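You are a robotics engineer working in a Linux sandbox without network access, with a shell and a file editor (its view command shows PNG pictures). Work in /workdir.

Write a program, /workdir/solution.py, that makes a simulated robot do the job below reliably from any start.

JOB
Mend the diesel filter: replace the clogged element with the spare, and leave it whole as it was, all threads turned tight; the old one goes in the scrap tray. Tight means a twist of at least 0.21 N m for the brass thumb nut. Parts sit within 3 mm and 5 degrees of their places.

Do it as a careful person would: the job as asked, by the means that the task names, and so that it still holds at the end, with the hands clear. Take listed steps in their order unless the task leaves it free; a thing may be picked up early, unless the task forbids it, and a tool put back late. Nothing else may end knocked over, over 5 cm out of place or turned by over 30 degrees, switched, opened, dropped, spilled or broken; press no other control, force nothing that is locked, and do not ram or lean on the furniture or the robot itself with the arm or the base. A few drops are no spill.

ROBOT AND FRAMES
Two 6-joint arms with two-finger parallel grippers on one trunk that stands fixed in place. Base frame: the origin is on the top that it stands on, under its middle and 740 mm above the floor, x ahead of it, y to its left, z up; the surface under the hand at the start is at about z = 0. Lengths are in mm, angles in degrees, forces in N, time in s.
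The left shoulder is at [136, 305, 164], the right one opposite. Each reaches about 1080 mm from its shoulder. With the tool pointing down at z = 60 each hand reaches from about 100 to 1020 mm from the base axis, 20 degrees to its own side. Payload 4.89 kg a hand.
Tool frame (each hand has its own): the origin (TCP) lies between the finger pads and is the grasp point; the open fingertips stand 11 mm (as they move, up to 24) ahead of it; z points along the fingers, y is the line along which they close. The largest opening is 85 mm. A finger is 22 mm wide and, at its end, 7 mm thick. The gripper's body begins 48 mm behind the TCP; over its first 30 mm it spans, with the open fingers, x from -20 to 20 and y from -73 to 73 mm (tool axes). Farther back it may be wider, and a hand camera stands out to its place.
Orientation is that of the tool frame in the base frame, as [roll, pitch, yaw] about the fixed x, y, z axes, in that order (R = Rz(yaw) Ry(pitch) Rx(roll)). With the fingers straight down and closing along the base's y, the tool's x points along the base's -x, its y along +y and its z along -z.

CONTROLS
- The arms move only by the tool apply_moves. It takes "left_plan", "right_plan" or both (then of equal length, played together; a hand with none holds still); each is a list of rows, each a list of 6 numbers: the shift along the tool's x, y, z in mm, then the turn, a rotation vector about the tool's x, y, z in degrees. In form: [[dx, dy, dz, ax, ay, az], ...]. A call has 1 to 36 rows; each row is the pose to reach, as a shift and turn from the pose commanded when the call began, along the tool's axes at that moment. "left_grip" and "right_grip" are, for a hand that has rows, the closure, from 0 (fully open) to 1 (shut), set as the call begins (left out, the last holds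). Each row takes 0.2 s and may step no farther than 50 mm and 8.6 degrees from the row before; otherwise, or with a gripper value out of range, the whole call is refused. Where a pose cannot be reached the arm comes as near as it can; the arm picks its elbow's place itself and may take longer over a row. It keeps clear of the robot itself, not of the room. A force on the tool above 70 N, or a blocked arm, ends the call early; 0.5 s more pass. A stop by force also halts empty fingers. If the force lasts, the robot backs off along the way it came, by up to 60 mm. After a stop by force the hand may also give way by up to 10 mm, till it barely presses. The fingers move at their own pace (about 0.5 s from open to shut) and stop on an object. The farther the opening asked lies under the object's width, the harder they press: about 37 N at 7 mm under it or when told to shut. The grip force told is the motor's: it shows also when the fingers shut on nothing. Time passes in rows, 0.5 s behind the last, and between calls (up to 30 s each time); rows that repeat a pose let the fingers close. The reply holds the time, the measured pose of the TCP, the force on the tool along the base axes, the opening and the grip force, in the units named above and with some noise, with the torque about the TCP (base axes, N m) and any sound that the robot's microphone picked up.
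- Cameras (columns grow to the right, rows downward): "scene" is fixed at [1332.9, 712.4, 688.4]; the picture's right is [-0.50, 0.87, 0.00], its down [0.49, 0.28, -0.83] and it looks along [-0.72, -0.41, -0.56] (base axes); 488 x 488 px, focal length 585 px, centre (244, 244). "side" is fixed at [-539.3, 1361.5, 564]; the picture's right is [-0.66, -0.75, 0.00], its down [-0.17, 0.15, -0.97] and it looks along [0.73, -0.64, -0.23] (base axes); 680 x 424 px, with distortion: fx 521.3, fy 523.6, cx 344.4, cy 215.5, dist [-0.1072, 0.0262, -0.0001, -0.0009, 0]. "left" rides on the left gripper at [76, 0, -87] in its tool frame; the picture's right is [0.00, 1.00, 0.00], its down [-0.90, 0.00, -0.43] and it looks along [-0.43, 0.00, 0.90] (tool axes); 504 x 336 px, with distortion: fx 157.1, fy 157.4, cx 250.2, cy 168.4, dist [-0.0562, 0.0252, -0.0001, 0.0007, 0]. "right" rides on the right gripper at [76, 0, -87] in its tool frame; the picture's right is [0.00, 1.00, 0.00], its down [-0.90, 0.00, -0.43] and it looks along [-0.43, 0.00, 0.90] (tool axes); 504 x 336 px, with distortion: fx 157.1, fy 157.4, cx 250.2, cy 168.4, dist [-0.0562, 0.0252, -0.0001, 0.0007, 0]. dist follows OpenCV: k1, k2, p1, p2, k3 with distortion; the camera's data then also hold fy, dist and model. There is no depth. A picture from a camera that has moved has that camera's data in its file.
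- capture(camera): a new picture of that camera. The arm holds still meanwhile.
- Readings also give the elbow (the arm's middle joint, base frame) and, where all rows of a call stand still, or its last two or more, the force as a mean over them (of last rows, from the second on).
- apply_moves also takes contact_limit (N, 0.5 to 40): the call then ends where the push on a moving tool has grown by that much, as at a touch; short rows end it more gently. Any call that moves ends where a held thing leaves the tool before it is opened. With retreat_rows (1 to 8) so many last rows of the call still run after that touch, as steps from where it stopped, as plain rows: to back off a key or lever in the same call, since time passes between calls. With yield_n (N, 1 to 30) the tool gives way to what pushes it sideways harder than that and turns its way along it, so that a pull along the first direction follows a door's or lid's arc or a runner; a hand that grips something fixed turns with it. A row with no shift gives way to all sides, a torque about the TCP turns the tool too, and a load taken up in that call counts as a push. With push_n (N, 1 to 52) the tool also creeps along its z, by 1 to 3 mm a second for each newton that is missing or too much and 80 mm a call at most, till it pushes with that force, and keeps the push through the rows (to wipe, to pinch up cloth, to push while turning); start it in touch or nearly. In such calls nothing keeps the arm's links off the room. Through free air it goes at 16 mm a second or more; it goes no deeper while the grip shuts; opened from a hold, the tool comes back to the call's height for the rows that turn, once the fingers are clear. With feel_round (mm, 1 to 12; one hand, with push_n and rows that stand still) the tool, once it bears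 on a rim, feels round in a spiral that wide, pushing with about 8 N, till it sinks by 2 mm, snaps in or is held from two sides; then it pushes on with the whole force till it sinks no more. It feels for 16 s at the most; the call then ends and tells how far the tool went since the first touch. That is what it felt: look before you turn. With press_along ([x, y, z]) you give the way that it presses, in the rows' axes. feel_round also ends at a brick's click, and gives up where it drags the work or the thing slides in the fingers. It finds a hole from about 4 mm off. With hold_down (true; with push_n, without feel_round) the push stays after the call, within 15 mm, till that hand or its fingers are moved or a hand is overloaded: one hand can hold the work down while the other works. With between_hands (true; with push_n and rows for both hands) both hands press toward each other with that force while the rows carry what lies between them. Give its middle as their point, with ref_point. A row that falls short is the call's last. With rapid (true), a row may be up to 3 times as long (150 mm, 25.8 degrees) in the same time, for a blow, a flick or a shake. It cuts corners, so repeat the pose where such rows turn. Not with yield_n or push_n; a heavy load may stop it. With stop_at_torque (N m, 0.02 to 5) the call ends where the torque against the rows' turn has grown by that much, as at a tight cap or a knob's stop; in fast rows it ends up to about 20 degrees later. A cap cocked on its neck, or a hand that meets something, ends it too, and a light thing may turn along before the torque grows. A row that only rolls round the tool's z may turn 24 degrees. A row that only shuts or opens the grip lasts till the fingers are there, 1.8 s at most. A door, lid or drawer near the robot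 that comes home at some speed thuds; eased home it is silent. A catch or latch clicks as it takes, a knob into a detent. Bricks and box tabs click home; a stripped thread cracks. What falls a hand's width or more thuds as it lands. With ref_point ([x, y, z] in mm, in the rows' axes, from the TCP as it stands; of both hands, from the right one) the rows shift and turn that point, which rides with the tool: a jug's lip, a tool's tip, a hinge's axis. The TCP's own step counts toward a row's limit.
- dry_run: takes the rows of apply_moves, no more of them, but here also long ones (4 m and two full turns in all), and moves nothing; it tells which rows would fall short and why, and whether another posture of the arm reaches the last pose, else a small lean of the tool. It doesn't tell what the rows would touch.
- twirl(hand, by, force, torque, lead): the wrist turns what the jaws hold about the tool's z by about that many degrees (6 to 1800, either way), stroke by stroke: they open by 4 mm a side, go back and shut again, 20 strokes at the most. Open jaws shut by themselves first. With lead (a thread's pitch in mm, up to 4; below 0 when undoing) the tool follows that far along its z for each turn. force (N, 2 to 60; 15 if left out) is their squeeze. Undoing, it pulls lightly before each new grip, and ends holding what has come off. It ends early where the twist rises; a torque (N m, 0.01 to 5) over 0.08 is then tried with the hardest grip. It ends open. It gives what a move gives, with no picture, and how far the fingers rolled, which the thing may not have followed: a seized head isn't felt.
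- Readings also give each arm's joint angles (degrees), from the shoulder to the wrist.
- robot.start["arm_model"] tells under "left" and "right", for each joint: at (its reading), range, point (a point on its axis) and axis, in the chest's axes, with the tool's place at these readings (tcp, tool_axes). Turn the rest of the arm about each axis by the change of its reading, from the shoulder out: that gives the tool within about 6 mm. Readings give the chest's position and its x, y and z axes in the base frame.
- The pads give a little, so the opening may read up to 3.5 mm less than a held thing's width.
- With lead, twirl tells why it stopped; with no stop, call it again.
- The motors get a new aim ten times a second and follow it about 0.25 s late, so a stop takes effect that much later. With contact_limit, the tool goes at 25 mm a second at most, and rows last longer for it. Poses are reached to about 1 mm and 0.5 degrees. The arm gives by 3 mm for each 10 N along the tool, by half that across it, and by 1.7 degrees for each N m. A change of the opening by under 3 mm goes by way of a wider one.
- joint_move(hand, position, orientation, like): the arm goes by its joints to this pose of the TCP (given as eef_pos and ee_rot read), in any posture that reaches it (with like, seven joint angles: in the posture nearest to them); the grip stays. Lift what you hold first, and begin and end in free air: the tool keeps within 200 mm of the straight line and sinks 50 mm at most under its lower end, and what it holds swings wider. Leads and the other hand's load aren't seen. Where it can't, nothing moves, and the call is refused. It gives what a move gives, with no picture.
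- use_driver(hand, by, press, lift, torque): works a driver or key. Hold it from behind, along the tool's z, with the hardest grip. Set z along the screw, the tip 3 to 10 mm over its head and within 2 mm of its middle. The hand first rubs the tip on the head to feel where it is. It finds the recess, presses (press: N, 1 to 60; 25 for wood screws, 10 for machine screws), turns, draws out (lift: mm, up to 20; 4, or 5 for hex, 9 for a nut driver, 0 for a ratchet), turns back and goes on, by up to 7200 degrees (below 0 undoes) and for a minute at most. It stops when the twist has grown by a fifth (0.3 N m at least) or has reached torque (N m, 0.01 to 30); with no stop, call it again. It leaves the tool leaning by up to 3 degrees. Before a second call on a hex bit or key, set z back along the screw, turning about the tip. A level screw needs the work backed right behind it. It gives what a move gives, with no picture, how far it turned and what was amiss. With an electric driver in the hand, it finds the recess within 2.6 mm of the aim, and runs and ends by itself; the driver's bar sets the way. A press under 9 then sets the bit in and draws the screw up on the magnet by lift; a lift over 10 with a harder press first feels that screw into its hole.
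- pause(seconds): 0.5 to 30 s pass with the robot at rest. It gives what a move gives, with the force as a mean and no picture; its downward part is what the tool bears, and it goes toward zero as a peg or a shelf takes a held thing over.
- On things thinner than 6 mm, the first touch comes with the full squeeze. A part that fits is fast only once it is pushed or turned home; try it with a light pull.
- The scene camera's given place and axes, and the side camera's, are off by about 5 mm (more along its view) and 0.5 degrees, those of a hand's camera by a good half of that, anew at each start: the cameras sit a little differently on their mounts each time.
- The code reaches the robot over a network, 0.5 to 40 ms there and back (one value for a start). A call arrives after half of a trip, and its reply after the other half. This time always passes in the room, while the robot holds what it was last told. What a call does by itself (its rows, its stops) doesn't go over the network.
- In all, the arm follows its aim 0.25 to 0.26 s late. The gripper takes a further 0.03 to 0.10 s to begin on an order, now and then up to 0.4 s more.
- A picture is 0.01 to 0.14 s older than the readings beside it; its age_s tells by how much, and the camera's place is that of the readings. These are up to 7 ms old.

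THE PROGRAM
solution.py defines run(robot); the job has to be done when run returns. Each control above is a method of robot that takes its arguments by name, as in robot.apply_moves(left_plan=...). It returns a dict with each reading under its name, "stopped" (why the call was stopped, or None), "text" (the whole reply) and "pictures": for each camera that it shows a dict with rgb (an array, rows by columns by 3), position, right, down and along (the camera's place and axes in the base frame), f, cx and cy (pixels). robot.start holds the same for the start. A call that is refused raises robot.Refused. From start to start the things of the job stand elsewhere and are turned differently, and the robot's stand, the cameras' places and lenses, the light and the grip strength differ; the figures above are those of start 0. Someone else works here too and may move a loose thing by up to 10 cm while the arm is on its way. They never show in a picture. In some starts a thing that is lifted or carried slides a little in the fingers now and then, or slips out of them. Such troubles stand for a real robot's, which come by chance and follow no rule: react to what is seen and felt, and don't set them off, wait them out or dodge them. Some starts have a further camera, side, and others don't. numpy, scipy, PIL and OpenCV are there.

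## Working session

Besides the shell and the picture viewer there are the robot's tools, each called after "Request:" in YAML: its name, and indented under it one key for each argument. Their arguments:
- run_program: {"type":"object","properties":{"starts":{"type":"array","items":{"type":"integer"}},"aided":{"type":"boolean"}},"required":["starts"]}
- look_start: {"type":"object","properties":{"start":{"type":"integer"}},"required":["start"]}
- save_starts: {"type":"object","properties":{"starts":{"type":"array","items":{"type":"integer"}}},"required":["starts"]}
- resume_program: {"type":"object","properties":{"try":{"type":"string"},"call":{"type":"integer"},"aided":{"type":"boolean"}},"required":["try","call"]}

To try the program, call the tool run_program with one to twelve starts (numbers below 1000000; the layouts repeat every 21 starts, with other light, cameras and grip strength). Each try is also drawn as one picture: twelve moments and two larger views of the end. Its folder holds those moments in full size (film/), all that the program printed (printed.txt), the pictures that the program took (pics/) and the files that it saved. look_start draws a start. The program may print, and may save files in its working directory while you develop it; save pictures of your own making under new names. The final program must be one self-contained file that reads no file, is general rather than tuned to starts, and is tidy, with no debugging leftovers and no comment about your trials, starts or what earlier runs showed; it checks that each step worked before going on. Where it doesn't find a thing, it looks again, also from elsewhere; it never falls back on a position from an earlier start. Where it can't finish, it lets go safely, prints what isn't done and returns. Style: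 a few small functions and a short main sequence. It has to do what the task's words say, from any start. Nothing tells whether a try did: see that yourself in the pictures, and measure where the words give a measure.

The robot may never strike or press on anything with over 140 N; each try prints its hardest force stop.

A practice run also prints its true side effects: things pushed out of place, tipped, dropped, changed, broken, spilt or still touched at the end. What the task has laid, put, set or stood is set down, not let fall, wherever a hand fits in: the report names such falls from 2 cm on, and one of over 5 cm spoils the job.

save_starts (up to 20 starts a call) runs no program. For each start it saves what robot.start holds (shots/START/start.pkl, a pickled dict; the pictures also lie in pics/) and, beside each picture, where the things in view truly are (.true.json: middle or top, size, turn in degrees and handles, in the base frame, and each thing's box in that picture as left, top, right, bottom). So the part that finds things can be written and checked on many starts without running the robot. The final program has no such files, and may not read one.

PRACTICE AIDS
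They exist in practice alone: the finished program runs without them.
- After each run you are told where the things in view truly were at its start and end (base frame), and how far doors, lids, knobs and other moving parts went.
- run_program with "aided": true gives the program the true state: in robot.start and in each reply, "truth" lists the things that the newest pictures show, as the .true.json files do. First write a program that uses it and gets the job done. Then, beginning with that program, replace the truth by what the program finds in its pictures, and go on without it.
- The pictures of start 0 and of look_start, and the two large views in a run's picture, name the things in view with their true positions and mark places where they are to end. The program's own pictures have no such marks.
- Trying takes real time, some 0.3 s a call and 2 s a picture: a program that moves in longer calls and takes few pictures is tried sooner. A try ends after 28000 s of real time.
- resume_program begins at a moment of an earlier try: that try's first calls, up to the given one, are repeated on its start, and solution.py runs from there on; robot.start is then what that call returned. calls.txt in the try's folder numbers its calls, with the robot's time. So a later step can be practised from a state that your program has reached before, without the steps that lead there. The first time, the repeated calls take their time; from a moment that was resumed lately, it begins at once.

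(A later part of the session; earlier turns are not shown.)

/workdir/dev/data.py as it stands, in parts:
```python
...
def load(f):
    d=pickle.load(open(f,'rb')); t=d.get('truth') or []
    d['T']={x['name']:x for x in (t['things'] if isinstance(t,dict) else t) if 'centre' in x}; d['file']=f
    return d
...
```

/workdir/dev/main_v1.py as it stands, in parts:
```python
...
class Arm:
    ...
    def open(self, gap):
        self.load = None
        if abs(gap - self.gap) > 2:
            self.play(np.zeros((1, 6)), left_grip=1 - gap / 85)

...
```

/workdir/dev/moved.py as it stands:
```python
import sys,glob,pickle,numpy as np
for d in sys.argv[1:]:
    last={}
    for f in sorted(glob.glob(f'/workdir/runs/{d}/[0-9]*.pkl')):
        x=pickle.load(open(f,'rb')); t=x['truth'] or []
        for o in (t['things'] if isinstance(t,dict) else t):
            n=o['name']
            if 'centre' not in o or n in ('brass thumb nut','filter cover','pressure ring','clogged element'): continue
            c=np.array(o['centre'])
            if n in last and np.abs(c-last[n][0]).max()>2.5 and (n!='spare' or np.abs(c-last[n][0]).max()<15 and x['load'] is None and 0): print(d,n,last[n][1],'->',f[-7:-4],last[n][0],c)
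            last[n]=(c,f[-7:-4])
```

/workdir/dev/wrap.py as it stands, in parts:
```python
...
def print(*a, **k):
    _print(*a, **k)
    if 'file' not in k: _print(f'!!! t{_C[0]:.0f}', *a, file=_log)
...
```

```bash
cd /workdir; cat dev/wrap.py; cat dev/mk.sh; cat dev/ed.py; cat dev/lg.sh; cat dev/off.py; cat dev/e5.py; nproc; ls runs
```

```text
# ---- development logging
import pickle, sys, time, traceback
_run, _N, _T = run, [0], {}
_TRUE = {NUT: 'brass thumb nut', COVER: 'filter cover', RING: 'pressure ring', CLOGGED: 'clogged element', SPARE: 'spare'}
_log = open('log.txt', 'w', buffering=1)
def _r(x):
    if isinstance(x, Part): return x.name.split()[0]
    if isinstance(x, (tuple, list)): return '(' + ' '.join(_r(y) for y in x) + ')'
    if isinstance(x, np.ndarray): return '[' + ' '.join(f'{v:.1f}' for v in x.ravel()[:8]) + ']'
    if isinstance(x, (float, np.floating)): return f'{x:.2f}'
    return str(x) if isinstance(x, (int, bool, str, type(None), np.integer, np.bool_)) else ''
def _spy(owner, name, truth=False):
    f = getattr(owner, name) if owner else globals()[name]
    def g(*a, **k):
        out = f(*a, **k); parts = [x for x in a if isinstance(x, Part)] or [_B[0].arm.load]
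        t = _T.get(_TRUE.get(parts[0])) if truth else None
        tt = '' if not t else f" TRUE {t['centre']} tilt {t['tilt']} rel {_r((np.array(t['centre']) - _B[0].arm.position) @ _B[0].arm.axes)}"
        print(f"{_N[0]:3d} t{_C[0]:.0f} {name} {_r(parts[0]) if parts[0] else ''} -> {_r(out)}{tt}", file=_log); return out
    g.__name__ = name
    setattr(owner, name, g) if owner else globals().__setitem__(name, g)
_B, _C = [None], [0]
_init = Bench.__init__
def _init2(self, robot): _init(self, robot); _B[0] = self
Bench.__init__ = _init2
for _n in ('search',): _spy(Bench, _n, True)
for _n in ('free_spot', 'best_heading'): _spy(Bench, _n)
for _n in ('find_held', 'feel_on_stud', 'spot'): _spy(None, _n, True)
for _n in ('calibrate', 'find_tray', 'enter', 'wood_tint'): _spy(None, _n)
class _Robot:
    def __init__(s, r): s.r, s.start, s.Refused, s.k = r, r.start, r.Refused, 0
    def __getattr__(s, n): return getattr(s.r, n)
    def capture(s, camera):
        r = s.r.capture(camera=camera); s.k += 1; _N[0] += 1; t = r.get('truth') or []
        _T.clear(); _T.update({x['name']: x for x in (t['things'] if isinstance(t, dict) else t)})
        b = _B[0]; a = b.arm
        pickle.dump(dict(pic=r['pictures'][camera], p=a.position, R=a.axes, gap=a.gap, truth=r.get('truth'), call=s.k, load=a.load and a.load.name,
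                         state={k: (v if k not in ('places', 'axes') else {p.name: q for p, q in v.items()}) for k, v in vars(b).items() if k not in ('arm', 'room', 'skyline', 'unsure')}), open(f'{_N[0]:03d}.pkl', 'wb'))
        if b.room is not None and not hasattr(s, 'saved'): s.saved = pickle.dump((b.room, b.skyline), open('chart.pkl', 'wb'))
        return r
    def apply_moves(s, **k):
        r = s.r.apply_moves(**k); s.k += 1; _C[0] = r['clock']; o = {a: b for a, b in k.items() if a not in ('left_plan', 'press_along')}
        print(f"      c{s.k} t{r['clock']:.1f} n{len(k['left_plan'])} {_r(np.array(k['left_plan'][-1]))} {o or ''} at {_r(np.array(r['left_eef_pos']))} F{_r(np.array(r['left_ft_force']))} Tz {r['left_ft_torque'][2]} gap {r['left_finger_gap']}/{r['left_grip_force']} {(r['stopped'] or '')[:75]} {r.get('sound') or ''}", file=_log)
        return r
_print = print
def print(*a, **k):
    _print(*a, **k)
    if 'file' not in k: _print(f'!!! t{_C[0]:.0f}', *a, file=_log)
def run(robot):
    try: _run(_Robot(robot))
    except Exception: traceback.print_exc(file=_log); raise
#!/bin/bash
# mk.sh [extra files]: main + logging wrapper -> solution.py
cd /workdir; cat dev/main.py dev/wrap.py "$@" > solution.py; (cd /tmp; python -B -c "import sys; sys.path.insert(0,'/workdir'); import solution") && echo built
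"""tiny patch helper: sub(old,new), fn(name,newtext) on dev/main.py"""
import re
P='/workdir/dev/main.py'
S=[open(P).read()]
def sub(old,new,n=1):
    assert S[0].count(old)==n,(S[0].count(old),old); S[0]=S[0].replace(old,new)
def fn(name,new):
    m=re.search(r'^( *)(def|class) '+name+r'\b.*?(?=\n\n+\1?(def |class |# )|\Z)',S[0],re.S|re.M); assert m,name
    ind=m.group(1); start=m.start()
    e=re.compile(r'\n\n+(?= {0,%d}(def |class |# ))'%len(ind)).search(S[0],start)
    end=e.start() if e else len(S[0].rstrip())
    if new.strip(): S[0]=S[0][:start]+new.strip('\n')+S[0][end:]
    else: S[0]=S[0][:start]+S[0][e.end():]
def save(): open(P,'w').write(S[0])
#!/bin/bash
# lg.sh dir from_t to_t : non-motion log lines plus stopped/forceful calls
awk -v a=${2:-0} -v b=${3:-9999} '{ if (match($0, / t[0-9]+/)) t=substr($0, RSTART+2, RLENGTH-2)+0; if (t>=a && t<=b) print }' /workdir/runs/$1/log.txt | { if [ -z "$4" ]; then grep -v '^      c'; else cat; fi; } | sed -e 's/ rel \[.*//' -e 's/\.0\b//g' -e "s/'//g" -e 's/stopped in row/STOP/' -e 's/(left hand): the force on the tool changed.*//' -e 's/left_grip: \(0\.[0-9][0-9]\)[0-9]*/g\1/' -e 's/contact_limit/cl/' -e 's/^ *//' | cut -c1-170
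import sys,pickle,glob,time,importlib.util,numpy as np,cv2
spec=importlib.util.spec_from_file_location('M','/workdir/dev/main.py'); M=importlib.util.module_from_spec(spec); spec.loader.exec_module(M)
def L(d,n):
    x=pickle.load(open(f'/workdir/runs/{d}/{n:03d}.pkl','rb')); t=x['truth'] or []
    x['T']={o['name']:o for o in (t['things'] if isinstance(t,dict) else t)}; return x
def bench_of(d):
    b=M.Bench.__new__(M.Bench); st=L(d,12)['state']; b.__dict__.update(st); b.places={}; b.axes={}
    b.views=[M.View(L(d,n)['pic'],b.wood,b.mount) for n in range(4,12)]; b.chart(b.views); return b
def V(b,d,n): return M.View(L(d,n)['pic'],b.wood,b.mount)

# experiment: turn parts over and back, taking pictures of their ends
def _round(bench, part):
    place = bench.places[part]; bench.arm.set_gap(85)
    _print('ROUND', part.name, _r(bench.axes[part]), 'from', _N[0] + 1, file=_log)
    axis = bench.axes[part]
    yaws = (0, 100) if abs(axis[2]) > .5 else [(np.degrees(np.arctan2(s * axis[1], s * axis[0])) + 180) % 360 - 180 for s in (1, -1)]
    for yaw in yaws:
        yaw = np.clip(yaw, -140, 140)
        for off, h in ((0, LOW), (70, LOW)):
            bench.look_from(place[:2] - off * level(yaw)[:2], h, yaw)
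        bench.look_from(place, LOW, yaw); bench.arm.move(at_height(place, 125 if is_tall(part) else 70)); bench.look()
def _turn(bench, part):
    true = 1
    for k in range(2):
        bench.axes[part] = -UP
        for j in range(2):
            take(bench, part); park(bench)
            _round(bench, part)
def _run(robot):
    bench = Bench(robot)
    for step in [(survey,), (put_aside, NUT), (_turn, NUT), (put_aside, COVER), (_turn, COVER)]:
        if not persist(bench, *step): break
2
003_start0
004_start0
005_start0
006_start0
007_start0
008_start0
009_start0
010_start0
011_start1
011_start10
011_start13
011_start14
011_start15
011_start17
011_start19
011_start2
011_start20
011_start4
011_start7
011_start8
012_start1
012_start2
012_start3
012_start5
013_start2
014_start0
014_start1
014_start11
014_start12
014_start16
014_start5
014_start6
014_start9
015_start0
016_start11
016_start16
016_start2
016_start3
```

```bash
cd /workdir; dev/mk.sh
```

```text
built
```

Request:
run_program:
  starts: [0,1,5,9,3,7,14,18]
  aided: true

```text
start 0: the program ran to its end; ended at 493 s after 350 calls; force stops 0; side effects: none; picture: runs/017_start0/film.png
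truly, at the start (base frame, mm): spare middle [940.0, 355.0, 32.0], turned 54.0 degrees; filter cover middle [830.0, 320.0, 76.0], turned -180.0 degrees; brass thumb nut middle [830.0, 320.0, 124.0], turned -180.0 degrees; scrap tray top [694.0, 372.0, 4.0], turned -7.0 degrees; model boat leaflet middle [469.0, -20.0, 133.0], turned -90.0 degrees; cabin roof middle [322.0, -20.0, 21.0], turned -90.0 degrees; model hull middle [205.0, -20.0, 26.0], turned -90.0 degrees; red cabin middle [290.0, 280.0, 21.0], turned -90.0 degrees; blue cabin middle [290.0, 390.0, 17.0], turned -90.0 degrees
truly, at the end (base frame, mm): spare middle [829.0, 320.0, 67.0], turned 54.0 degrees; filter cover middle [830.0, 321.0, 76.0], turned 178.0 degrees; brass thumb nut middle [830.0, 320.0, 123.0], turned 76.0 degrees; clogged element middle [699.0, 372.0, 36.0], turned 180.0 degrees; scrap tray top [694.0, 372.0, 4.0], turned -7.0 degrees; model boat leaflet middle [469.0, -20.0, 133.0], turned -90.0 degrees; diesel filter leaflet middle [831.0, 143.0, 133.0], turned 180.0 degrees; scrap tray middle [694.0, 372.0, 15.0], turned 173.0 degrees; cabin roof middle [322.0, -20.0, 21.0], turned -90.0 degrees; model hull middle [205.0, -20.0, 26.0], turned -90.0 degrees; red cabin middle [290.0, 280.0, 21.0], turned -90.0 degrees
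truly, parts that move: nutcracker lever turns from 0 (shut) to 76 (open) degrees: -0 at the start, -0 to -0 on the way, -0 at the end

start 1: the program ran to its end; ended at 509 s after 363 calls; force stops 0; side effects: none; picture: runs/017_start1/film.png
truly, at the start (base frame, mm): spare middle [769.0, 415.0, 32.0], turned -41.0 degrees; filter cover middle [830.0, 320.0, 76.0], turned -180.0 degrees; brass thumb nut middle [830.0, 320.0, 124.0], turned -180.0 degrees; scrap tray top [639.0, 328.0, 4.0], turned -16.0 degrees; model boat leaflet middle [469.0, -20.0, 133.0], turned -90.0 degrees; cabin roof middle [322.0, -20.0, 21.0], turned -90.0 degrees; blue cabin middle [290.0, 390.0, 17.0], turned -90.0 degrees
truly, at the end (base frame, mm): spare middle [829.0, 320.0, 67.0], turned -41.0 degrees; filter cover middle [829.0, 320.0, 76.0], turned -179.0 degrees; brass thumb nut middle [830.0, 320.0, 123.0], turned 74.0 degrees; clogged element middle [642.0, 325.0, 36.0], turned 180.0 degrees; scrap tray top [639.0, 328.0, 4.0], turned -16.0 degrees; diesel filter leaflet middle [848.0, 134.0, 133.0], turned -180.0 degrees; model boat leaflet middle [469.0, -20.0, 133.0], turned -90.0 degrees; scrap tray middle [639.0, 328.0, 15.0], turned 164.0 degrees; cabin roof middle [322.0, -20.0, 21.0], turned -90.0 degrees
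truly, parts that move: nutcracker lever turns from 0 (shut) to 76 (open) degrees: -0 at the start, -0 to -0 on the way, -0 at the end
fit pressure ring: the arm fell short
fit pressure ring: the arm fell short
fit pressure ring: the arm fell short

start 5: the program ran to its end; ended at 638 s after 453 calls; force stops 0; side effects: none; picture: runs/017_start5/film.png
truly, at the start (base frame, mm): spare middle [992.0, 305.0, 32.0], turned 166.0 degrees; filter cover middle [830.0, 320.0, 76.0], turned -180.0 degrees; brass thumb nut middle [830.0, 320.0, 124.0], turned -180.0 degrees; scrap tray top [633.0, 409.0, 4.0], turned -6.0 degrees; model boat leaflet middle [469.0, -20.0, 133.0], turned -90.0 degrees; cabin roof middle [322.0, -20.0, 21.0], turned -90.0 degrees; roof rest middle [322.0, -20.0, 6.0], turned -90.0 degrees; scrap tray middle [633.0, 409.0, 15.0], turned 174.0 degrees; model hull middle [205.0, -20.0, 26.0], turned -90.0 degrees; blue cabin middle [290.0, 390.0, 17.0], turned -90.0 degrees
truly, at the end (base frame, mm): spare middle [830.0, 321.0, 67.0], turned 166.0 degrees; filter cover middle [831.0, 321.0, 76.0], turned -180.0 degrees; brass thumb nut middle [830.0, 320.0, 123.0], turned 141.0 degrees; clogged element middle [634.0, 408.0, 36.0], turned 180.0 degrees; scrap tray top [630.0, 410.0, 4.0], turned -7.0 degrees; diesel filter leaflet middle [830.0, 143.0, 133.0], turned -180.0 degrees; model boat leaflet middle [469.0, -20.0, 133.0], turned -90.0 degrees; cabin roof middle [322.0, -20.0, 21.0], turned -90.0 degrees; scrap tray middle [630.0, 410.0, 15.0], turned 173.0 degrees; model hull middle [205.0, -20.0, 26.0], turned -90.0 degrees
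truly, parts that move: nutcracker lever turns from 0 (shut) to 76 (open) degrees: -0 at the start, -0 to -0 on the way, -0 at the end
put_aside thumb nut: it slipped out of the fingers
put_aside pressure ring: it slipped out of the fingers
screw_down thumb nut: it slipped out of the fingers

start 9: the program ran to its end; ended at 472 s after 337 calls; force stops 0; side effects: none; picture: runs/017_start9/film.png
truly, at the start (base frame, mm): spare middle [954.0, 388.0, 32.0], turned 12.0 degrees; filter cover middle [830.0, 320.0, 76.0], turned -180.0 degrees; brass thumb nut middle [830.0, 320.0, 124.0], turned -180.0 degrees; scrap tray top [653.0, 360.0, 4.0], turned 10.0 degrees; model boat leaflet middle [469.0, -20.0, 133.0], turned -90.0 degrees; cabin roof middle [322.0, -20.0, 21.0], turned -90.0 degrees; model hull middle [205.0, -20.0, 26.0], turned -90.0 degrees; blue cabin middle [290.0, 390.0, 17.0], turned -90.0 degrees; red cabin middle [290.0, 280.0, 21.0], turned -90.0 degrees
truly, at the end (base frame, mm): spare middle [830.0, 320.0, 67.0], turned 15.0 degrees; filter cover middle [831.0, 321.0, 76.0], turned -180.0 degrees; brass thumb nut middle [830.0, 320.0, 123.0], turned 71.0 degrees; clogged element middle [656.0, 361.0, 36.0], turned 179.0 degrees; scrap tray top [653.0, 360.0, 4.0], turned 10.0 degrees; diesel filter leaflet middle [856.0, 144.0, 133.0], turned -179.0 degrees; model boat leaflet middle [469.0, -20.0, 133.0], turned -90.0 degrees; scrap tray middle [653.0, 360.0, 15.0], turned -170.0 degrees; cabin roof middle [322.0, -20.0, 21.0], turned -90.0 degrees; model hull middle [205.0, -20.0, 26.0], turned -90.0 degrees
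truly, parts that move: nutcracker lever turns from 0 (shut) to 76 (open) degrees: -0 at the start, -0 to -0 on the way, -0 at the end

start 3: the program ran to its end; ended at 481 s after 338 calls; force stops 0; side effects: none; picture: runs/017_start3/film.png
truly, at the start (base frame, mm): spare middle [947.0, 318.0, 32.0], turned 99.0 degrees; filter cover middle [830.0, 320.0, 76.0], turned -180.0 degrees; brass thumb nut middle [830.0, 320.0, 124.0], turned -180.0 degrees; scrap tray top [626.0, 345.0, 4.0], turned -5.0 degrees; model boat leaflet middle [469.0, -20.0, 133.0], turned -90.0 degrees; cabin roof middle [322.0, -20.0, 21.0], turned -90.0 degrees; model hull middle [205.0, -20.0, 26.0], turned -90.0 degrees; blue cabin middle [290.0, 390.0, 17.0], turned -90.0 degrees; red cabin middle [290.0, 280.0, 21.0], turned -90.0 degrees
truly, at the end (base frame, mm): spare middle [829.0, 320.0, 67.0], turned 97.0 degrees; filter cover middle [831.0, 320.0, 76.0], turned -180.0 degrees; brass thumb nut middle [830.0, 320.0, 123.0], turned 74.0 degrees; clogged element middle [632.0, 346.0, 36.0], turned 180.0 degrees; scrap tray top [626.0, 345.0, 4.0], turned -5.0 degrees; diesel filter leaflet middle [844.0, 132.0, 133.0], turned -180.0 degrees; model boat leaflet middle [469.0, -20.0, 133.0], turned -90.0 degrees; cabin roof middle [322.0, -20.0, 21.0], turned -90.0 degrees; scrap tray middle [626.0, 345.0, 15.0], turned 175.0 degrees; model hull middle [205.0, -20.0, 26.0], turned -90.0 degrees; red cabin middle [290.0, 280.0, 21.0], turned -90.0 degrees
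truly, parts that move: nutcracker lever turns from 0 (shut) to 76 (open) degrees: -0 at the start, -0 to -0 on the way, -0 at the end

start 7: the program ran to its end; ended at 465 s after 336 calls; force stops 0; side effects: none; picture: runs/017_start7/film.png
truly, at the start (base frame, mm): spare middle [951.0, 391.0, 32.0], turned -131.0 degrees; filter cover middle [830.0, 320.0, 76.0], turned -180.0 degrees; brass thumb nut middle [830.0, 320.0, 124.0], turned -180.0 degrees; scrap tray top [634.0, 333.0, 4.0], turned 2.0 degrees; model boat leaflet middle [469.0, -20.0, 133.0], turned -90.0 degrees; cabin roof middle [322.0, -20.0, 21.0], turned -90.0 degrees; blue cabin middle [290.0, 390.0, 17.0], turned -90.0 degrees; red cabin middle [290.0, 280.0, 21.0], turned -90.0 degrees
truly, at the end (base frame, mm): spare middle [830.0, 320.0, 67.0], turned -132.0 degrees; filter cover middle [830.0, 321.0, 76.0], turned -180.0 degrees; brass thumb nut middle [830.0, 320.0, 123.0], turned 74.0 degrees; clogged element middle [640.0, 334.0, 36.0], turned 179.0 degrees; scrap tray top [634.0, 333.0, 4.0], turned 2.0 degrees; diesel filter leaflet middle [840.0, 131.0, 133.0], turned 180.0 degrees; model boat leaflet middle [469.0, -20.0, 133.0], turned -90.0 degrees; scrap tray middle [634.0, 333.0, 15.0], turned -178.0 degrees; cabin roof middle [322.0, -20.0, 21.0], turned -90.0 degrees
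truly, parts that move: nutcracker lever turns from 0 (shut) to 76 (open) degrees: -0 at the start, -0 to -0 on the way, -0 at the end

start 14: the program ran to its end; ended at 501 s after 348 calls; force stops 0; side effects: none; picture: runs/017_start14/film.png
truly, at the start (base frame, mm): spare middle [894.0, 406.0, 32.0], turned 158.0 degrees; filter cover middle [830.0, 320.0, 76.0], turned -180.0 degrees; brass thumb nut middle [830.0, 320.0, 124.0], turned -180.0 degrees; scrap tray top [671.0, 380.0, 4.0], turned -7.0 degrees; model boat leaflet middle [469.0, -20.0, 133.0], turned -90.0 degrees; scrap tray middle [671.0, 380.0, 15.0], turned 173.0 degrees; cabin roof middle [322.0, -20.0, 21.0], turned -90.0 degrees; roof rest middle [322.0, -20.0, 6.0], turned -90.0 degrees; blue cabin middle [290.0, 390.0, 17.0], turned -90.0 degrees; model hull middle [205.0, -20.0, 26.0], turned -90.0 degrees; red cabin middle [290.0, 280.0, 21.0], turned -90.0 degrees
truly, at the end (base frame, mm): spare middle [830.0, 321.0, 67.0], turned 158.0 degrees; filter cover middle [830.0, 321.0, 76.0], turned -180.0 degrees; brass thumb nut middle [830.0, 320.0, 123.0], turned 74.0 degrees; clogged element middle [670.0, 380.0, 36.0], turned 180.0 degrees; scrap tray top [671.0, 380.0, 4.0], turned -7.0 degrees; diesel filter leaflet middle [851.0, 139.0, 133.0], turned 178.0 degrees; model boat leaflet middle [469.0, -20.0, 133.0], turned -90.0 degrees; scrap tray middle [671.0, 380.0, 15.0], turned 173.0 degrees; cabin roof middle [322.0, -20.0, 21.0], turned -90.0 degrees; roof rest middle [322.0, -20.0, 6.0], turned -90.0 degrees; model hull middle [205.0, -20.0, 26.0], turned -90.0 degrees
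truly, parts that move: nutcracker lever turns from 0 (shut) to 76 (open) degrees: -0 at the start, -0 to -0 on the way, -0 at the end

start 18: the program ran to its end; ended at 462 s after 333 calls; force stops 0; side effects: none; picture: runs/017_start18/film.png
truly, at the start (base frame, mm): spare middle [842.0, 442.0, 32.0], turned 116.0 degrees; filter cover middle [830.0, 320.0, 76.0], turned -180.0 degrees; brass thumb nut middle [830.0, 320.0, 124.0], turned -180.0 degrees; scrap tray top [625.0, 338.0, 4.0], turned -19.0 degrees; model boat leaflet middle [469.0, -20.0, 133.0], turned -90.0 degrees; blue cabin middle [290.0, 390.0, 17.0], turned -90.0 degrees; cabin roof middle [322.0, -20.0, 21.0], turned -90.0 degrees; roof rest middle [322.0, -20.0, 6.0], turned -90.0 degrees; red cabin middle [290.0, 280.0, 21.0], turned -90.0 degrees; scrap tray middle [625.0, 338.0, 15.0], turned 161.0 degrees; model hull middle [205.0, -20.0, 26.0], turned -90.0 degrees
truly, at the end (base frame, mm): spare middle [829.0, 320.0, 67.0], turned 116.0 degrees; filter cover middle [830.0, 321.0, 76.0], turned 179.0 degrees; brass thumb nut middle [830.0, 320.0, 123.0], turned 74.0 degrees; clogged element middle [626.0, 335.0, 36.0], turned -180.0 degrees; scrap tray top [625.0, 338.0, 4.0], turned -19.0 degrees; diesel filter leaflet middle [835.0, 136.0, 133.0], turned 179.0 degrees; model boat leaflet middle [469.0, -20.0, 133.0], turned -90.0 degrees; scrap tray middle [625.0, 338.0, 15.0], turned 161.0 degrees; cabin roof middle [322.0, -20.0, 21.0], turned -90.0 degrees; roof rest middle [322.0, -20.0, 6.0], turned -90.0 degrees; model hull middle [205.0, -20.0, 26.0], turned -90.0 degrees; red cabin middle [290.0, 280.0, 21.0], turned -90.0 degrees
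```

```bash
cd /workdir; for s in 0 1 5 9 3 7 14 18; do echo == $s; cat runs/017_start$s/printed.txt; tail -12 runs/017_start$s/log.txt | grep -o 'Tz [0-9.]*' | sort -k2 -n | tail -1; done; python dev/moved.py runs/017_*; dev/lg.sh 017_start5 | head -120
```

```text
== 0
Tz 0.03
== 1
fit pressure ring: the arm fell short
fit pressure ring: the arm fell short
fit pressure ring: the arm fell short
Tz 0.46
== 5
put_aside thumb nut: it slipped out of the fingers
put_aside pressure ring: it slipped out of the fingers
screw_down thumb nut: it slipped out of the fingers
Tz 0.4
== 9
Tz 0.39
== 3
Tz 0.03
== 7
Tz 0.03
== 14
Tz 0.46
== 18
Tz 0.4
5 t11 wood_tint  -> [0.2 -0.3 5.1]
8 t18 calibrate  -> ([830.4 320.3] [1 -0.9 3 -0.1 -0.1 -0.1])
10 t24 find_tray  -> (0.78 [633 407.5 86.5])
10 t24 find_tray  -> (0.76 [628.9 412 84.5])
10 t24 find_tray  -> (0.56 [634.3 399.2 -6])
10 t24 search spare -> (0.58 [993.8 303.5 32] [0 0 1]) TRUE [992, 305, 32] tilt 0
11 t36 feel_on_stud thumb -> 120.50 TRUE [830, 320, 124] tilt 0
11 t111 free_spot thumb -> [526.4 280.3]
!!! t114 put_aside thumb nut: it slipped out of the fingers
14 t122 search thumb -> (0.64 [704.8 346 9.8] [0 0 1]) TRUE [704, 346, 8] tilt 0
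17 t128 search thumb -> (0.59 [704.7 345.9 9.8] [0 0 1]) TRUE [704, 346, 8] tilt 0
17 t128 spot thumb -> ([704.7 345.9 9.8] [0 0 1]) TRUE [704, 346, 8] tilt 0
17 t128 best_heading thumb -> (-30 0)
18 t143 free_spot thumb -> [526.4 280.3]
19 t147 find_held thumb -> (0.53 [1.5 -0.1 11.6 -0.1]) TRUE [525, 282, 159] tilt 0
19 t147 best_heading thumb -> (-30 0.10)
20 t163 search thumb -> (0.47 [526.8 280.6 9.8] [0 0 1]) TRUE [526, 281, 8] tilt 0
21 t177 feel_on_stud cover -> 36.00 TRUE [830, 320, 76] tilt 0
21 t184 free_spot cover -> [470.4 376.3]
22 t188 find_held cover -> (0.66 [-1.5 0.3 -10 -1.6]) TRUE [469, 375, 213] tilt 0
22 t188 best_heading cover -> (0 0.50)
23 t196 search cover -> (0.72 [469 376.5 40] [0 0 1]) TRUE [469, 377, 41] tilt 0
24 t206 feel_on_stud pressure -> 99.30 TRUE [830, 320, 105] tilt 0
24 t211 free_spot pressure -> [398.4 272.3]
!!! t214 put_aside pressure ring: it slipped out of the fingers
27 t223 search pressure -> (0.59 [600.9 294.6 5.8] [0 0 1]) TRUE [601, 295, 6] tilt 0
30 t229 search pressure -> (0.61 [601.8 295.1 5.8] [0 0 1]) TRUE [601, 295, 6] tilt 0
30 t229 spot pressure -> ([601.8 295.1 5.8] [0 0 1]) TRUE [601, 295, 6] tilt 0
30 t229 best_heading pressure -> (-30 0)
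31 t244 free_spot pressure -> [398.4 272.3]
32 t248 find_held pressure -> (0.55 [0 -0.3 14.1 -0.1]) TRUE [399, 273, 160] tilt 0
32 t248 best_heading pressure -> (-30 0.10)
33 t255 search pressure -> (0.62 [399.9 273.1 5.8] [0 0 1]) TRUE [399, 273, 6] tilt 0
34 t267 feel_on_stud clogged -> 35.00 TRUE [830, 320, 67] tilt 0
35 t278 find_held clogged -> (0.65 [-0.3 -0.2 -7.2 -0.3]) TRUE [632, 408, 199] tilt 0
36 t278 find_tray clogged -> (0.64 [634.5 409 82.5])
36 t278 best_heading clogged -> (0 0.10)
37 t287 find_tray  -> (0.78 [631.5 409 82.5])
37 t287 search clogged -> (0.75 [634.3 408.1 36] [0 0 1]) TRUE [634, 408, 36] tilt 0
38 t292 search spare -> (0.67 [994.4 304 32] [0 0 1]) TRUE [992, 305, 32] tilt 0
38 t292 spot spare -> ([994.4 304 32] [0 0 1]) TRUE [992, 305, 32] tilt 0
38 t292 best_heading spare -> (-30 20)
40 t309 find_held spare -> (0.65 [-4.8 -0.1 -6.7 -19.6]) TRUE [823, 324, 202] tilt 20
40 t314 enter spare -> 124.11
41 t331 feel_on_stud spare -> 35.00 TRUE [830, 321, 67] tilt 0
42 t336 search pressure -> (0.61 [400.1 273.1 5.8] [0 0 1]) TRUE [399, 273, 6] tilt 0
42 t336 spot pressure -> ([400.1 273.1 5.8] [0 0 1]) TRUE [399, 273, 6] tilt 0
42 t336 best_heading pressure -> (0 -5)
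44 t351 find_held pressure -> (0.49 [-0.2 -0.1 15.9 5.1]) TRUE [830, 321, 160] tilt 0
44 t372 enter pressure -> 99.23
45 t380 feel_on_stud pressure -> 99.40 TRUE [831, 320, 105] tilt 0
46 t385 search cover -> (0.71 [469.3 376.4 40] [0 0 1]) TRUE [469, 377, 41] tilt 0
46 t385 spot cover -> ([469.3 376.4 40] [0 0 1]) TRUE [469, 377, 41] tilt 0
46 t385 best_heading cover -> (0 0)
48 t399 find_held cover -> (0.68 [0.3 -0.2 -10.4 -0.9]) TRUE [826, 319, 210] tilt 0
48 t408 enter cover -> 42.30
49 t419 feel_on_stud cover -> 35.80 TRUE [831, 321, 76] tilt 0
50 t424 search thumb -> (0.66 [527.1 279.9 9.8] [0 0 1]) TRUE [526, 281, 8] tilt 0
50 t424 spot thumb -> ([527.1 279.9 9.8] [0 0 1]) TRUE [526, 281, 8] tilt 0
50 t424 best_heading thumb -> (0 0)
!!! t435 screw_down thumb nut: it slipped out of the fingers
54 t445 search thumb -> (0.60 [527.3 279 9.8] [0 0 1]) TRUE [527, 279, 8] tilt 0
57 t451 search thumb -> (0.62 [527.1 278.8 9.8] [0 0 1]) TRUE [527, 279, 8] tilt 0
57 t451 spot thumb -> ([527.1 278.8 9.8] [0 0 1]) TRUE [527, 279, 8] tilt 0
57 t451 best_heading thumb -> (-30 0)
58 t465 free_spot thumb -> [526.4 280.3]
59 t467 find_held thumb -> (0.53 [0.4 -0 11.8 0.1]) TRUE [526, 280, 163] tilt 0
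59 t467 best_heading thumb -> (-30 -0.10)
60 t488 search thumb -> (0.66 [527.9 279.6 9.8] [0 0 1]) TRUE [527, 280, 8] tilt 0
60 t488 spot thumb -> ([527.9 279.6 9.8] [0 0 1]) TRUE [527, 280, 8] tilt 0
60 t488 best_heading thumb -> (-30 0)
62 t503 find_held thumb -> (0.47 [0.8 -0.2 12 -0]) TRUE [831, 322, 161] tilt 1
62 t526 enter thumb -> 128.00
63 t532 feel_on_stud thumb -> 127.90 TRUE [830, 320, 131] tilt 0
64 t635 feel_on_stud thumb -> 120.70 TRUE [830, 320, 123] tilt 0
```

View /workdir/runs/017_start5/film.png

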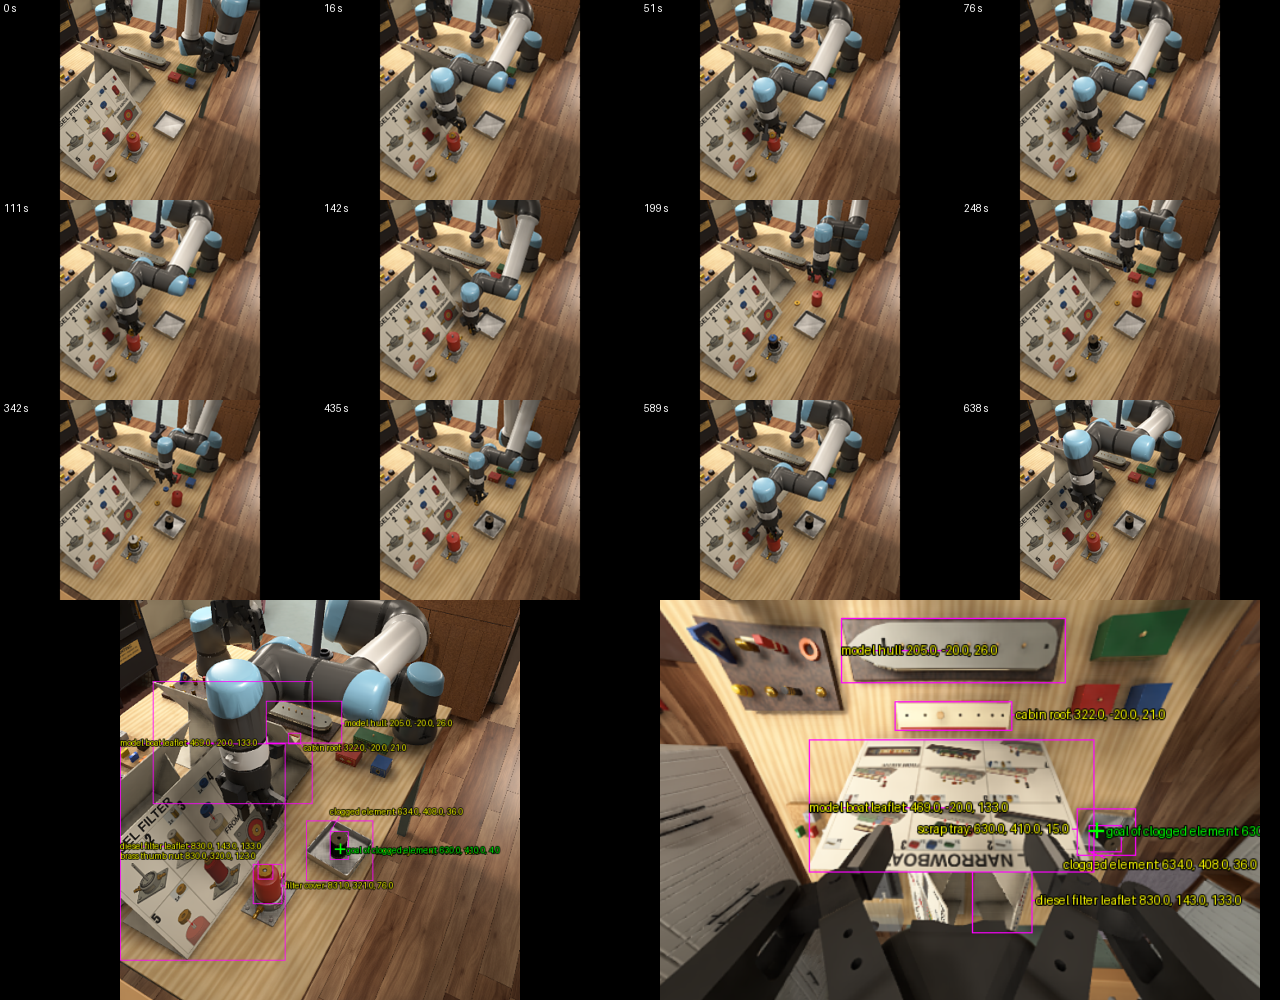

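```bash
cd /workdir; grep -n '!!!' runs/017_start1/log.txt; dev/lg.sh 017_start1 275 375 all | head -90; grep -h free_spot runs/017_*/log.txt | awk '{print $4,$6,$7}' | sort | uniq | head -40; cat dev/moved.py; for s in 0 1 5 9 3 7 14 18; do grep -o 'Tz [0-9.]*' runs/017_start$s/log.txt | sort -k2 -n | tail -1; done
```

```text
242:!!! t320 fit pressure ring: the arm fell short
245:!!! t322 fit pressure ring: the arm fell short
248:!!! t324 fit pressure ring: the arm fell short
c200 t275.1 n1 [0 0 0 0 0 0] {left_grip: 0} at [831.3 320 133.3] F[0.2 0.2 -0.1] Tz 0.02 gap 85.2/0  
c201 t276 n2 [-0 0 -47.1 -0 0 -0]  at [832.3 319.9 179.6] F[-0.4 -0.3 0.1] Tz -0.01 gap 85.2/0.1  
c202 t278.7 n10 [432.1 88.3 -0 -0 0 0]  at [399.3 409.6 178.8] F[0.6 0.3 -0.6] Tz -0.05 gap 85.2/0  
34 t279 search pressure -> (0.58 [398.6 409.1 5.8] [0 0 1]) TRUE [399, 409, 6] tilt 0
34 t279 spot pressure -> ([398.6 409.1 5.8] [0 0 1]) TRUE [399, 409, 6] tilt 0
34 t279 best_heading pressure -> (15 -15)
c204 t280 n1 [0 0 0 0 0 0] {g0.33} at [399 409.9 178.6] F[0.7 0.5 -0.7] Tz -0.03 gap 56.3/0.1  
c205 t281 n2 [-4.2 1.1 0 -0 -0 -15]  at [403.9 411 179.3] F[-0.1 -0.1 0.1] Tz 0 gap 56.3/0.1  
c206 t281.9 n2 [0 0 0 -0 15 -0]  at [403.8 411.6 179] F[0.3 0.1 -0.1] Tz 0.01 gap 56.3/0  
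c207 t282.9 n2 [-17.1 -0 63.8 0 -0 -0]  at [402 410.3 112.9] F[-0.1 -0.6 -0.2] Tz -0.02 gap 56.3/0.1  
c208 t285.6 n11 [-13.3 -0 49.7 0 -0 -0] {cl: 3} at [403.3 411.2 61.3] F[0.3 -0.1 -0.3] Tz -0.02 gap 56.3/0  
c210 t286.6 n1 [0 0 0 0 0 0] {left_grip: 0} at [403.3 411.2 61.3] F[0.2 -0.5 -0.4] Tz 0.04 gap 85.5/0  
c211 t287.7 n3 [30.4 0 -113.5 0 -0 -0]  at [404.4 411.4 178.6] F[1 -0.4 -0.2] Tz 0.01 gap 85.5/0.2  
c212 t288.8 n2 [0 0 0 0 -15 -0]  at [403.6 410.7 178.9] F[0 -0.5 0] Tz -0.01 gap 85.5/0  
c213 t289.8 n2 [4.7 0 -0 0 0 15]  at [398.5 409.7 178.7] F[0.4 0.4 -0.4] Tz 0.02 gap 85.5/0  
36 t290 search pressure -> (0.60 [309.4 451.9 5.8] [0 0 1]) TRUE [310, 452, 6] tilt 0
36 t290 spot pressure -> ([309.4 451.9 5.8] [0 0 1]) TRUE [310, 452, 6] tilt 0
36 t290 best_heading pressure -> (30 -30)
c215 t291.1 n1 [0 0 0 0 0 0] {g0.33} at [398.6 409.7 178.8] F[0.4 0.8 0] Tz 0.01 gap 56.6/0  
c216 t292.4 n4 [81.4 47.3 -0 -0 -0 -30]  at [317.6 456.6 178.2] F[-0.1 -0.3 0] Tz 0 gap 56.6/0  
c217 t293.8 n4 [0 0 0 -0 30 -0]  at [318.3 457.9 179.1] F[-0.9 0.8 -0.2] Tz 0 gap 56.6/0  
c218 t294.7 n2 [-33 -0 57.2 0 0 0]  at [317.9 456.2 111.4] F[0.5 0.1 0.8] Tz -0.03 gap 56.6/0  
c219 t297.4 n11 [-25.6 0 44.4 -0 -0 0] {cl: 3} at [317.2 456.7 62] F[-0.6 -0.2 0.6] Tz -0.02 gap 56.6/0.1  
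c221 t299.4 n7 [-17.5 0 30.3 -0 -0 0] {cl: 4} at [318.4 457.3 26.8] F[0.1 0 0.1] Tz 0.02 gap 56.6/0.1  
c222 t300.2 n1 [0.8 -0.2 -0.3 -0 -0 0]  at [317.5 456.8 27.7] F[-0.5 0.6 0.6] Tz -0.02 gap 56.6/0.2  
c223 t301.3 n1 [0 0 0 0 0 0] {g0.75} at [317.6 456.9 27.8] F[0.3 0.2 0.7] Tz -0.02 gap 32.8/35.3  
c224 t302.3 n2 [7.5 0 -13 -0 -0 0]  at [317.1 457.6 42] F[0 0.8 0.5] Tz 0 gap 32.8/34.9  
c225 t303.8 n5 [68.3 0 -118.2 -0 -0 0]  at [316 456.3 178.4] F[0.3 -0.3 -0.9] Tz 0.02 gap 32.8/35  
c226 t305.1 n4 [0 0 0 0 -30 -0]  at [316.6 457.5 178.6] F[0.3 -0.8 -0.5] Tz -0.02 gap 32.8/34.7  
c227 t309.3 n18 [-376.4 -374 0 -0 -0 -0]  at [831.2 318.6 179.3] F[-0.2 0.2 -1.5] Tz 0 gap 32.3/34.9  
38 t309 find_held pressure -> (0.62 [-0.7 0.3 19.7 30]) TRUE [834, 320, 155] tilt 32
c229 t310.9 n4 [-8.7 0 0 0 30 -0]  at [835.9 322.8 179.6] F[-0.1 -0.5 -1.5] Tz -0.01 gap 32.3/35.6  
c230 t312.2 n4 [-9.2 -0 16 0 0 -0] {cl: 4} at [836.8 324.6 159.9] F[0.8 0.5 -1] Tz -0.02 gap 32.3/34.9  
c231 t312.9 n1 [1.1 -0.1 -0.4 -0 0 -0]  at [836.1 323.8 161.6] F[0.8 -0.1 1] Tz 0 gap 32.3/34.6  
c232 t314.9 n8 [-7.2 -0 12.5 0 0 -0] {cl: 3} at [836 323.9 151.6] F[0.7 0.2 0] Tz 0.01 gap 32.3/34.7 STOP 7 
38 t315 enter pressure -> 123.43
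c233 t316.5 n4 [-8.3 0.1 16.5 -0.1 3.4 -0.5] {cl: 12, yield_n: 2} at [837.4 324.8 133.2] F[1 0 0.3] Tz -0.01 gap 32.3/34.6 STOP 4 
c234 t318.2 n7 [-6 -0 10.5 0 0.3 0.3] {cl: 6} at [837.7 325.1 128] F[1.5 -0.1 0.8] Tz 0 gap 32.3/34.7 STOP 6 
c235 t319.2 n1 [0 0 0 0 0 0] {g0.33} at [837.7 325.1 128] F[-0.7 -0.9 0.3] Tz 0.01 gap 56.6/0  
c236 t320.1 n2 [25.8 0.1 -45.2 -0.1 0.3 0.4]  at [836.7 325.3 144.4] F[-0.1 0.1 0.6] Tz 0.02 gap 56.6/0  
!!! t320 fit pressure ring: the arm fell short
c237 t321.1 n1 [0 0 0 0 0 0] {g0.07} at [836.7 325.3 144.6] F[-0.3 0.1 -0.5] Tz -0.01 gap 79.2/0.1  
c238 t321.8 n1 [17.6 -0.2 -31 -0.3 -0 -0.2]  at [833.9 326 156] F[0.4 -0.4 -0.3] Tz 0.01 gap 79.2/0.1  
!!! t322 fit pressure ring: the arm fell short
c239 t322.7 n1 [0 0 0 0 0 0] {left_grip: 0} at [833.8 325.9 155.9] F[0.6 -0.4 0.4] Tz 0.01 gap 84.9/0  
c240 t323.5 n1 [11.8 -0.2 -20.9 -0.4 -0 -0.2]  at [831.6 325.6 167] F[0.2 0 -0.6] Tz -0.01 gap 84.9/0.1  
!!! t324 fit pressure ring: the arm fell short
c241 t324.2 n1 [6.4 -0.1 -11.3 -0.4 -0 -0.2]  at [829.8 325 172.9] F[0.6 -0.3 1.2] Tz 0.01 gap 84.9/0  
c242 t325.1 n1 [0 0 0 0 0 0] {g0.33} at [829.8 325 172.7] F[-0.2 -0.4 0.2] Tz -0.03 gap 56.5/0  
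c243 t326.6 n4 [0 0 0 -0 -29.4 0]  at [829.9 324.9 173] F[0.8 -0.3 0] Tz 0.01 gap 56.5/0.1  
c244 t327.9 n4 [4.2 -3.7 -0 0 -0 30.4]  at [828.8 318.6 173.1] F[0.3 0.2 -0.2] Tz -0.02 gap 56.5/0.1  
c246 t328.9 n1 [0 0 0 0 0 0] {g0.72} at [828.8 318.7 173.2] F[-0.1 0 0.3] Tz -0.01 gap 22.9/0.2  
c247 t329.6 n1 [-0.7 1.1 0 -0 -0 -0]  at [828.8 320.3 173] F[-0.4 -0.5 1.3] Tz 0 gap 22.9/0.1  
c248 t330.4 n1 [-0.7 0 -0.1 0 0 0]  at [830 319.9 173.2] F[0.8 0.3 0] Tz 0 gap 22.9/0.1  
c249 t333 n11 [0 -0 50.4 0 0 0] {cl: 3} at [829.8 320.6 134.9] F[0.9 -0.2 0.8] Tz -0.01 gap 22.9/0.1 STOP 10 
c250 t333.7 n1 [-0.1 -0 -10 -0.2 0.4 -0.2]  at [829.9 320.4 145.4] F[-1 -0.1 -0.5] Tz -0.01 gap 22.9/0  
39 t334 feel_on_stud pressure -> 99.20 TRUE [830, 320, 105] tilt 0
c251 t334.9 n1 [0 0 0 0 0 0] {left_grip: 0} at [830 320.4 145.4] F[-0.5 0.1 0.9] Tz -0.03 gap 85.2/0.1  
c252 t336 n3 [-0 0 -95.1 0 -0 0]  at [829.6 321.4 239.8] F[0.4 0.2 -1.2] Tz -0.01 gap 85.2/0.1  
c253 t338.1 n8 [359.2 -9.5 -1 0 0 0]  at [471.6 309.5 238.3] F[0.5 -0.3 0.8] Tz 0.02 gap 85.2/0  
40 t338 search cover -> (0.57 [470.1 311.7 40] [0 0 1]) TRUE [471, 311, 41] tilt 0
40 t338 spot cover -> ([470.1 311.7 40] [0 0 1]) TRUE [471, 311, 41] tilt 0
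40 t338 best_heading cover -> (0 0)
c255 t339.5 n1 [0 0 0 0 0 0] {g0.05} at [471.8 309.7 237.9] F[-0.1 -0.2 0.9] Tz -0.01 gap 80.3/0.1  
c256 t340.4 n2 [0.5 0.6 61 0 0 0]  at [470 311.9 177.4] F[0.4 0.8 -0.3] Tz -0.02 gap 80.3/0  
c257 t341.3 n2 [0 -0 55 0 0 0]  at [471.1 311 125.2] F[0.1 0.4 -0.5] Tz -0.03 gap 80.3/0.1  
c259 t344.4 n12 [0 -0 55 0 0 0] {cl: 4} at [470.5 311.5 70.3] F[0.7 0.2 0.5] Tz 0 gap 80.3/0.1  
c260 t345.3 n1 [0 0 0 0 0 0] {g0.47} at [470.4 311.4 70.5] F[-0.2 0.1 1.3] Tz 0.05 gap 58.7/34.8  
c261 t346.4 n2 [-0 0 -15 0 0 0]  at [471.1 310.7 84.8] F[0.1 -0.1 -2] Tz 0.03 gap 58.7/34.4  
c262 t348.1 n6 [-0 0 -155 0 0 0]  at [470.2 310.6 239.6] F[-1.4 -1.2 -1.8] Tz 0.01 gap 58.7/34.6  
c263 t351.1 n12 [-359.8 8.6 -1 0 -0.1 -0]  at [831.4 318.7 241] F[0.2 -0.6 -2] Tz -0.02 gap 58.7/34.9  
42 t351 find_held cover -> (0.62 [0.3 0.1 -11.1 -0.5]) TRUE [831, 319, 211] tilt 0
c265 t352 n1 [0.1 0 -0 -0 0 0]  at [830.6 318.8 240.9] F[0.2 0 -1.6] Tz 0.03 gap 58.7/34.9  
c266 t357.1 n23 [0.2 -0 114.6 0 -0 0] {cl: 4} at [831.5 319.3 125.9] F[-0.5 0.3 -1.6] Tz 0 gap 58.7/35  
c267 t357.9 n1 [1.2 0.5 -0.3 0 -0 0]  at [830.4 320.3 127.2] F[0.3 -0.5 -0.8] Tz 0.02 gap 58.7/34.9  
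c268 t358.6 n1 [0.4 -0.2 0.6 0 -0 0]  at [829.5 319.8 126.5] F[0.7 0.6 -1.3] Tz 0.04 gap 58.7/35.2  
c269 t360.8 n8 [0 -0 14.2 0 -0 0] {cl: 3} at [829 320.4 111.6] F[0.7 0.1 -1.5] Tz 0.01 gap 58.7/35.2  
42 t361 enter cover -> 41.30
c270 t362.7 n7 [0 -0 12.5 0 -0 0] {cl: 6} at [828.7 319.8 105.3] F[-0.3 0.3 -0.2] Tz -0.02 gap 58.7/35.2 STOP 7 
c271 t363.6 n1 [0 0 0 0 0 0] {g0.05} at [828.2 320.3 105.3] F[0.5 0.3 0.3] Tz -0.03 gap 80.1/0.1  
c272 t364.7 n3 [-0.2 0.5 -134.7 0.2 -0 0.3]  at [827.2 318.6 238.9] F[0.7 -0.2 -0.9] Tz 0 gap 80.1/0  
c273 t365.5 n1 [-1.2 0.5 -1 -0 0.1 0]  at [829.4 320 239.4] F[-0.7 0.1 -0.7] Tz 0.01 gap 80.1/0.1  
c275 t366.7 n1 [0 0 0 0 0 0] {g0.72} at [829.4 320 239.4] F[0.5 -0.5 -0.6] Tz -0.04 gap 23/0.1  
c276 t371.7 n22 [0 -0 107 -0 -0 -0] {cl: 3} at [829.7 320.3 139.9] F[-0.5 -0.2 1.1] Tz 0.06 gap 23/0 STOP 22 
c277 t372.5 n1 [-0 0 -10 0.1 0.1 -0.2]  at [829.8 320.5 149.7] F[0.7 0.1 0] Tz 0.01 gap 23/0  
43 t372 feel_on_stud cover -> 35.90 TRUE [829, 320, 76] tilt 0
c278 t373.6 n1 [0 0 0 0 0 0] {left_grip: 0} at [829.6 320.3 150.7] F[0.1 0.5 -0.6] Tz -0.05 gap 84.7/0  
c279 t374.4 n1 [-0 -0 -30.1 0 -0 0]  at [830.3 319.9 179.9] F[0.5 -0.3 0.8] Tz 0 gap 84.7/0.1  
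cover [414.2 416.0]
cover [461.8 279.9]
cover [469.9 312.3]
cover [470.4 376.3]
cover [486.3 416.3]
cover [494.1 392.4]
cover [510.3 392.9]
cover [541.8 415.7]
pressure [397.9 408.3]
pressure [398.4 272.3]
pressure [406.1 304.4]
pressure [422.3 304.9]
pressure [445.8 319.7]
pressure [741.8 431.9]
pressure [758.3 432.3]
pressure [894.2 432.0]
thumb [470.2 320.0]
thumb [478.3 296.3]
thumb [485.8 415.9]
thumb [501.9 416.3]
thumb [518.1 272.4]
thumb [526.4 280.3]
thumb [534.3 280.9]
thumb [549.8 279.7]
import sys,glob,pickle,numpy as np
for d in sys.argv[1:]:
    last={}
    for f in sorted(glob.glob(f'/workdir/runs/{d}/[0-9]*.pkl')):
        x=pickle.load(open(f,'rb')); t=x['truth'] or []
        for o in (t['things'] if isinstance(t,dict) else t):
            n=o['name']
            if 'centre' not in o or n in ('brass thumb nut','filter cover','pressure ring','clogged element'): continue
            c=np.array(o['centre'])
            if n in last and np.abs(c-last[n][0]).max()>2.5 and (n!='spare' or np.abs(c-last[n][0]).max()<15 and x['load'] is None and 0): print(d,n,last[n][1],'->',f[-7:-4],last[n][0],c)
            last[n]=(c,f[-7:-4])
Tz 0.42
Tz 0.46
Tz 0.4
Tz 0.39
Tz 0.43
Tz 0.38
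Tz 0.46
Tz 0.4
```

```bash
cd /workdir; ls; python -c "
import pickle,glob,numpy as np
f=sorted(glob.glob('shots/*/start.pkl'))[:3]
for g in f:
    s=pickle.load(open(g,'rb')); print(g, s['chest position'])
s=pickle.load(open(f[0],'rb'))
for k,v in s['arm_model']['left'].items(): print(k, np.round(np.array(v,float),2).tolist())
"; python dev/moved.py $(cd runs; ls -d 017_*)
```

```text
dev
pics
runs
shots
solution.py
start0
shots/0/start.pkl [-0.1, 0.0, 164.1]
shots/1/start.pkl [0.1, -0.0, 163.8]
shots/10/start.pkl [-0.1, -0.1, 164.0]
at [-33.49, -12.4, 0.0, 91.79, 79.37, 90.0, -33.49]
range [[-170.0, 170.0], [-95.0, 112.0], [0.0, 0.0], [2.0, 164.0], [-66.0, 273.0], [-170.0, 170.0], [-175.0, 175.0]]
point [[60.0, 420.0, 0.0], [136.1, 304.9, 0.0], [136.1, 304.9, 0.0], [-12.3, 363.8, 415.1], [309.1, 576.4, 487.3], [379.1, 470.5, 487.3], [462.5, 525.6, 387.3]]
axis [[0.0, 0.0, -1.0], [-0.55, 0.83, 0.0], [0.0, 0.0, 0.0], [-0.55, 0.83, 0.0], [0.55, -0.83, 0.0], [0.83, 0.55, -0.0], [0.0, 0.0, 1.0]]
slides [0.0, 0.0, 0.0, 0.0, 0.0, 0.0, 0.0]
tcp [462.5, 525.6, 245.3]
tool_axes [[-1.0, 0.0, 0.0], [0.0, 1.0, -0.0], [-0.0, -0.0, -1.0]]
```

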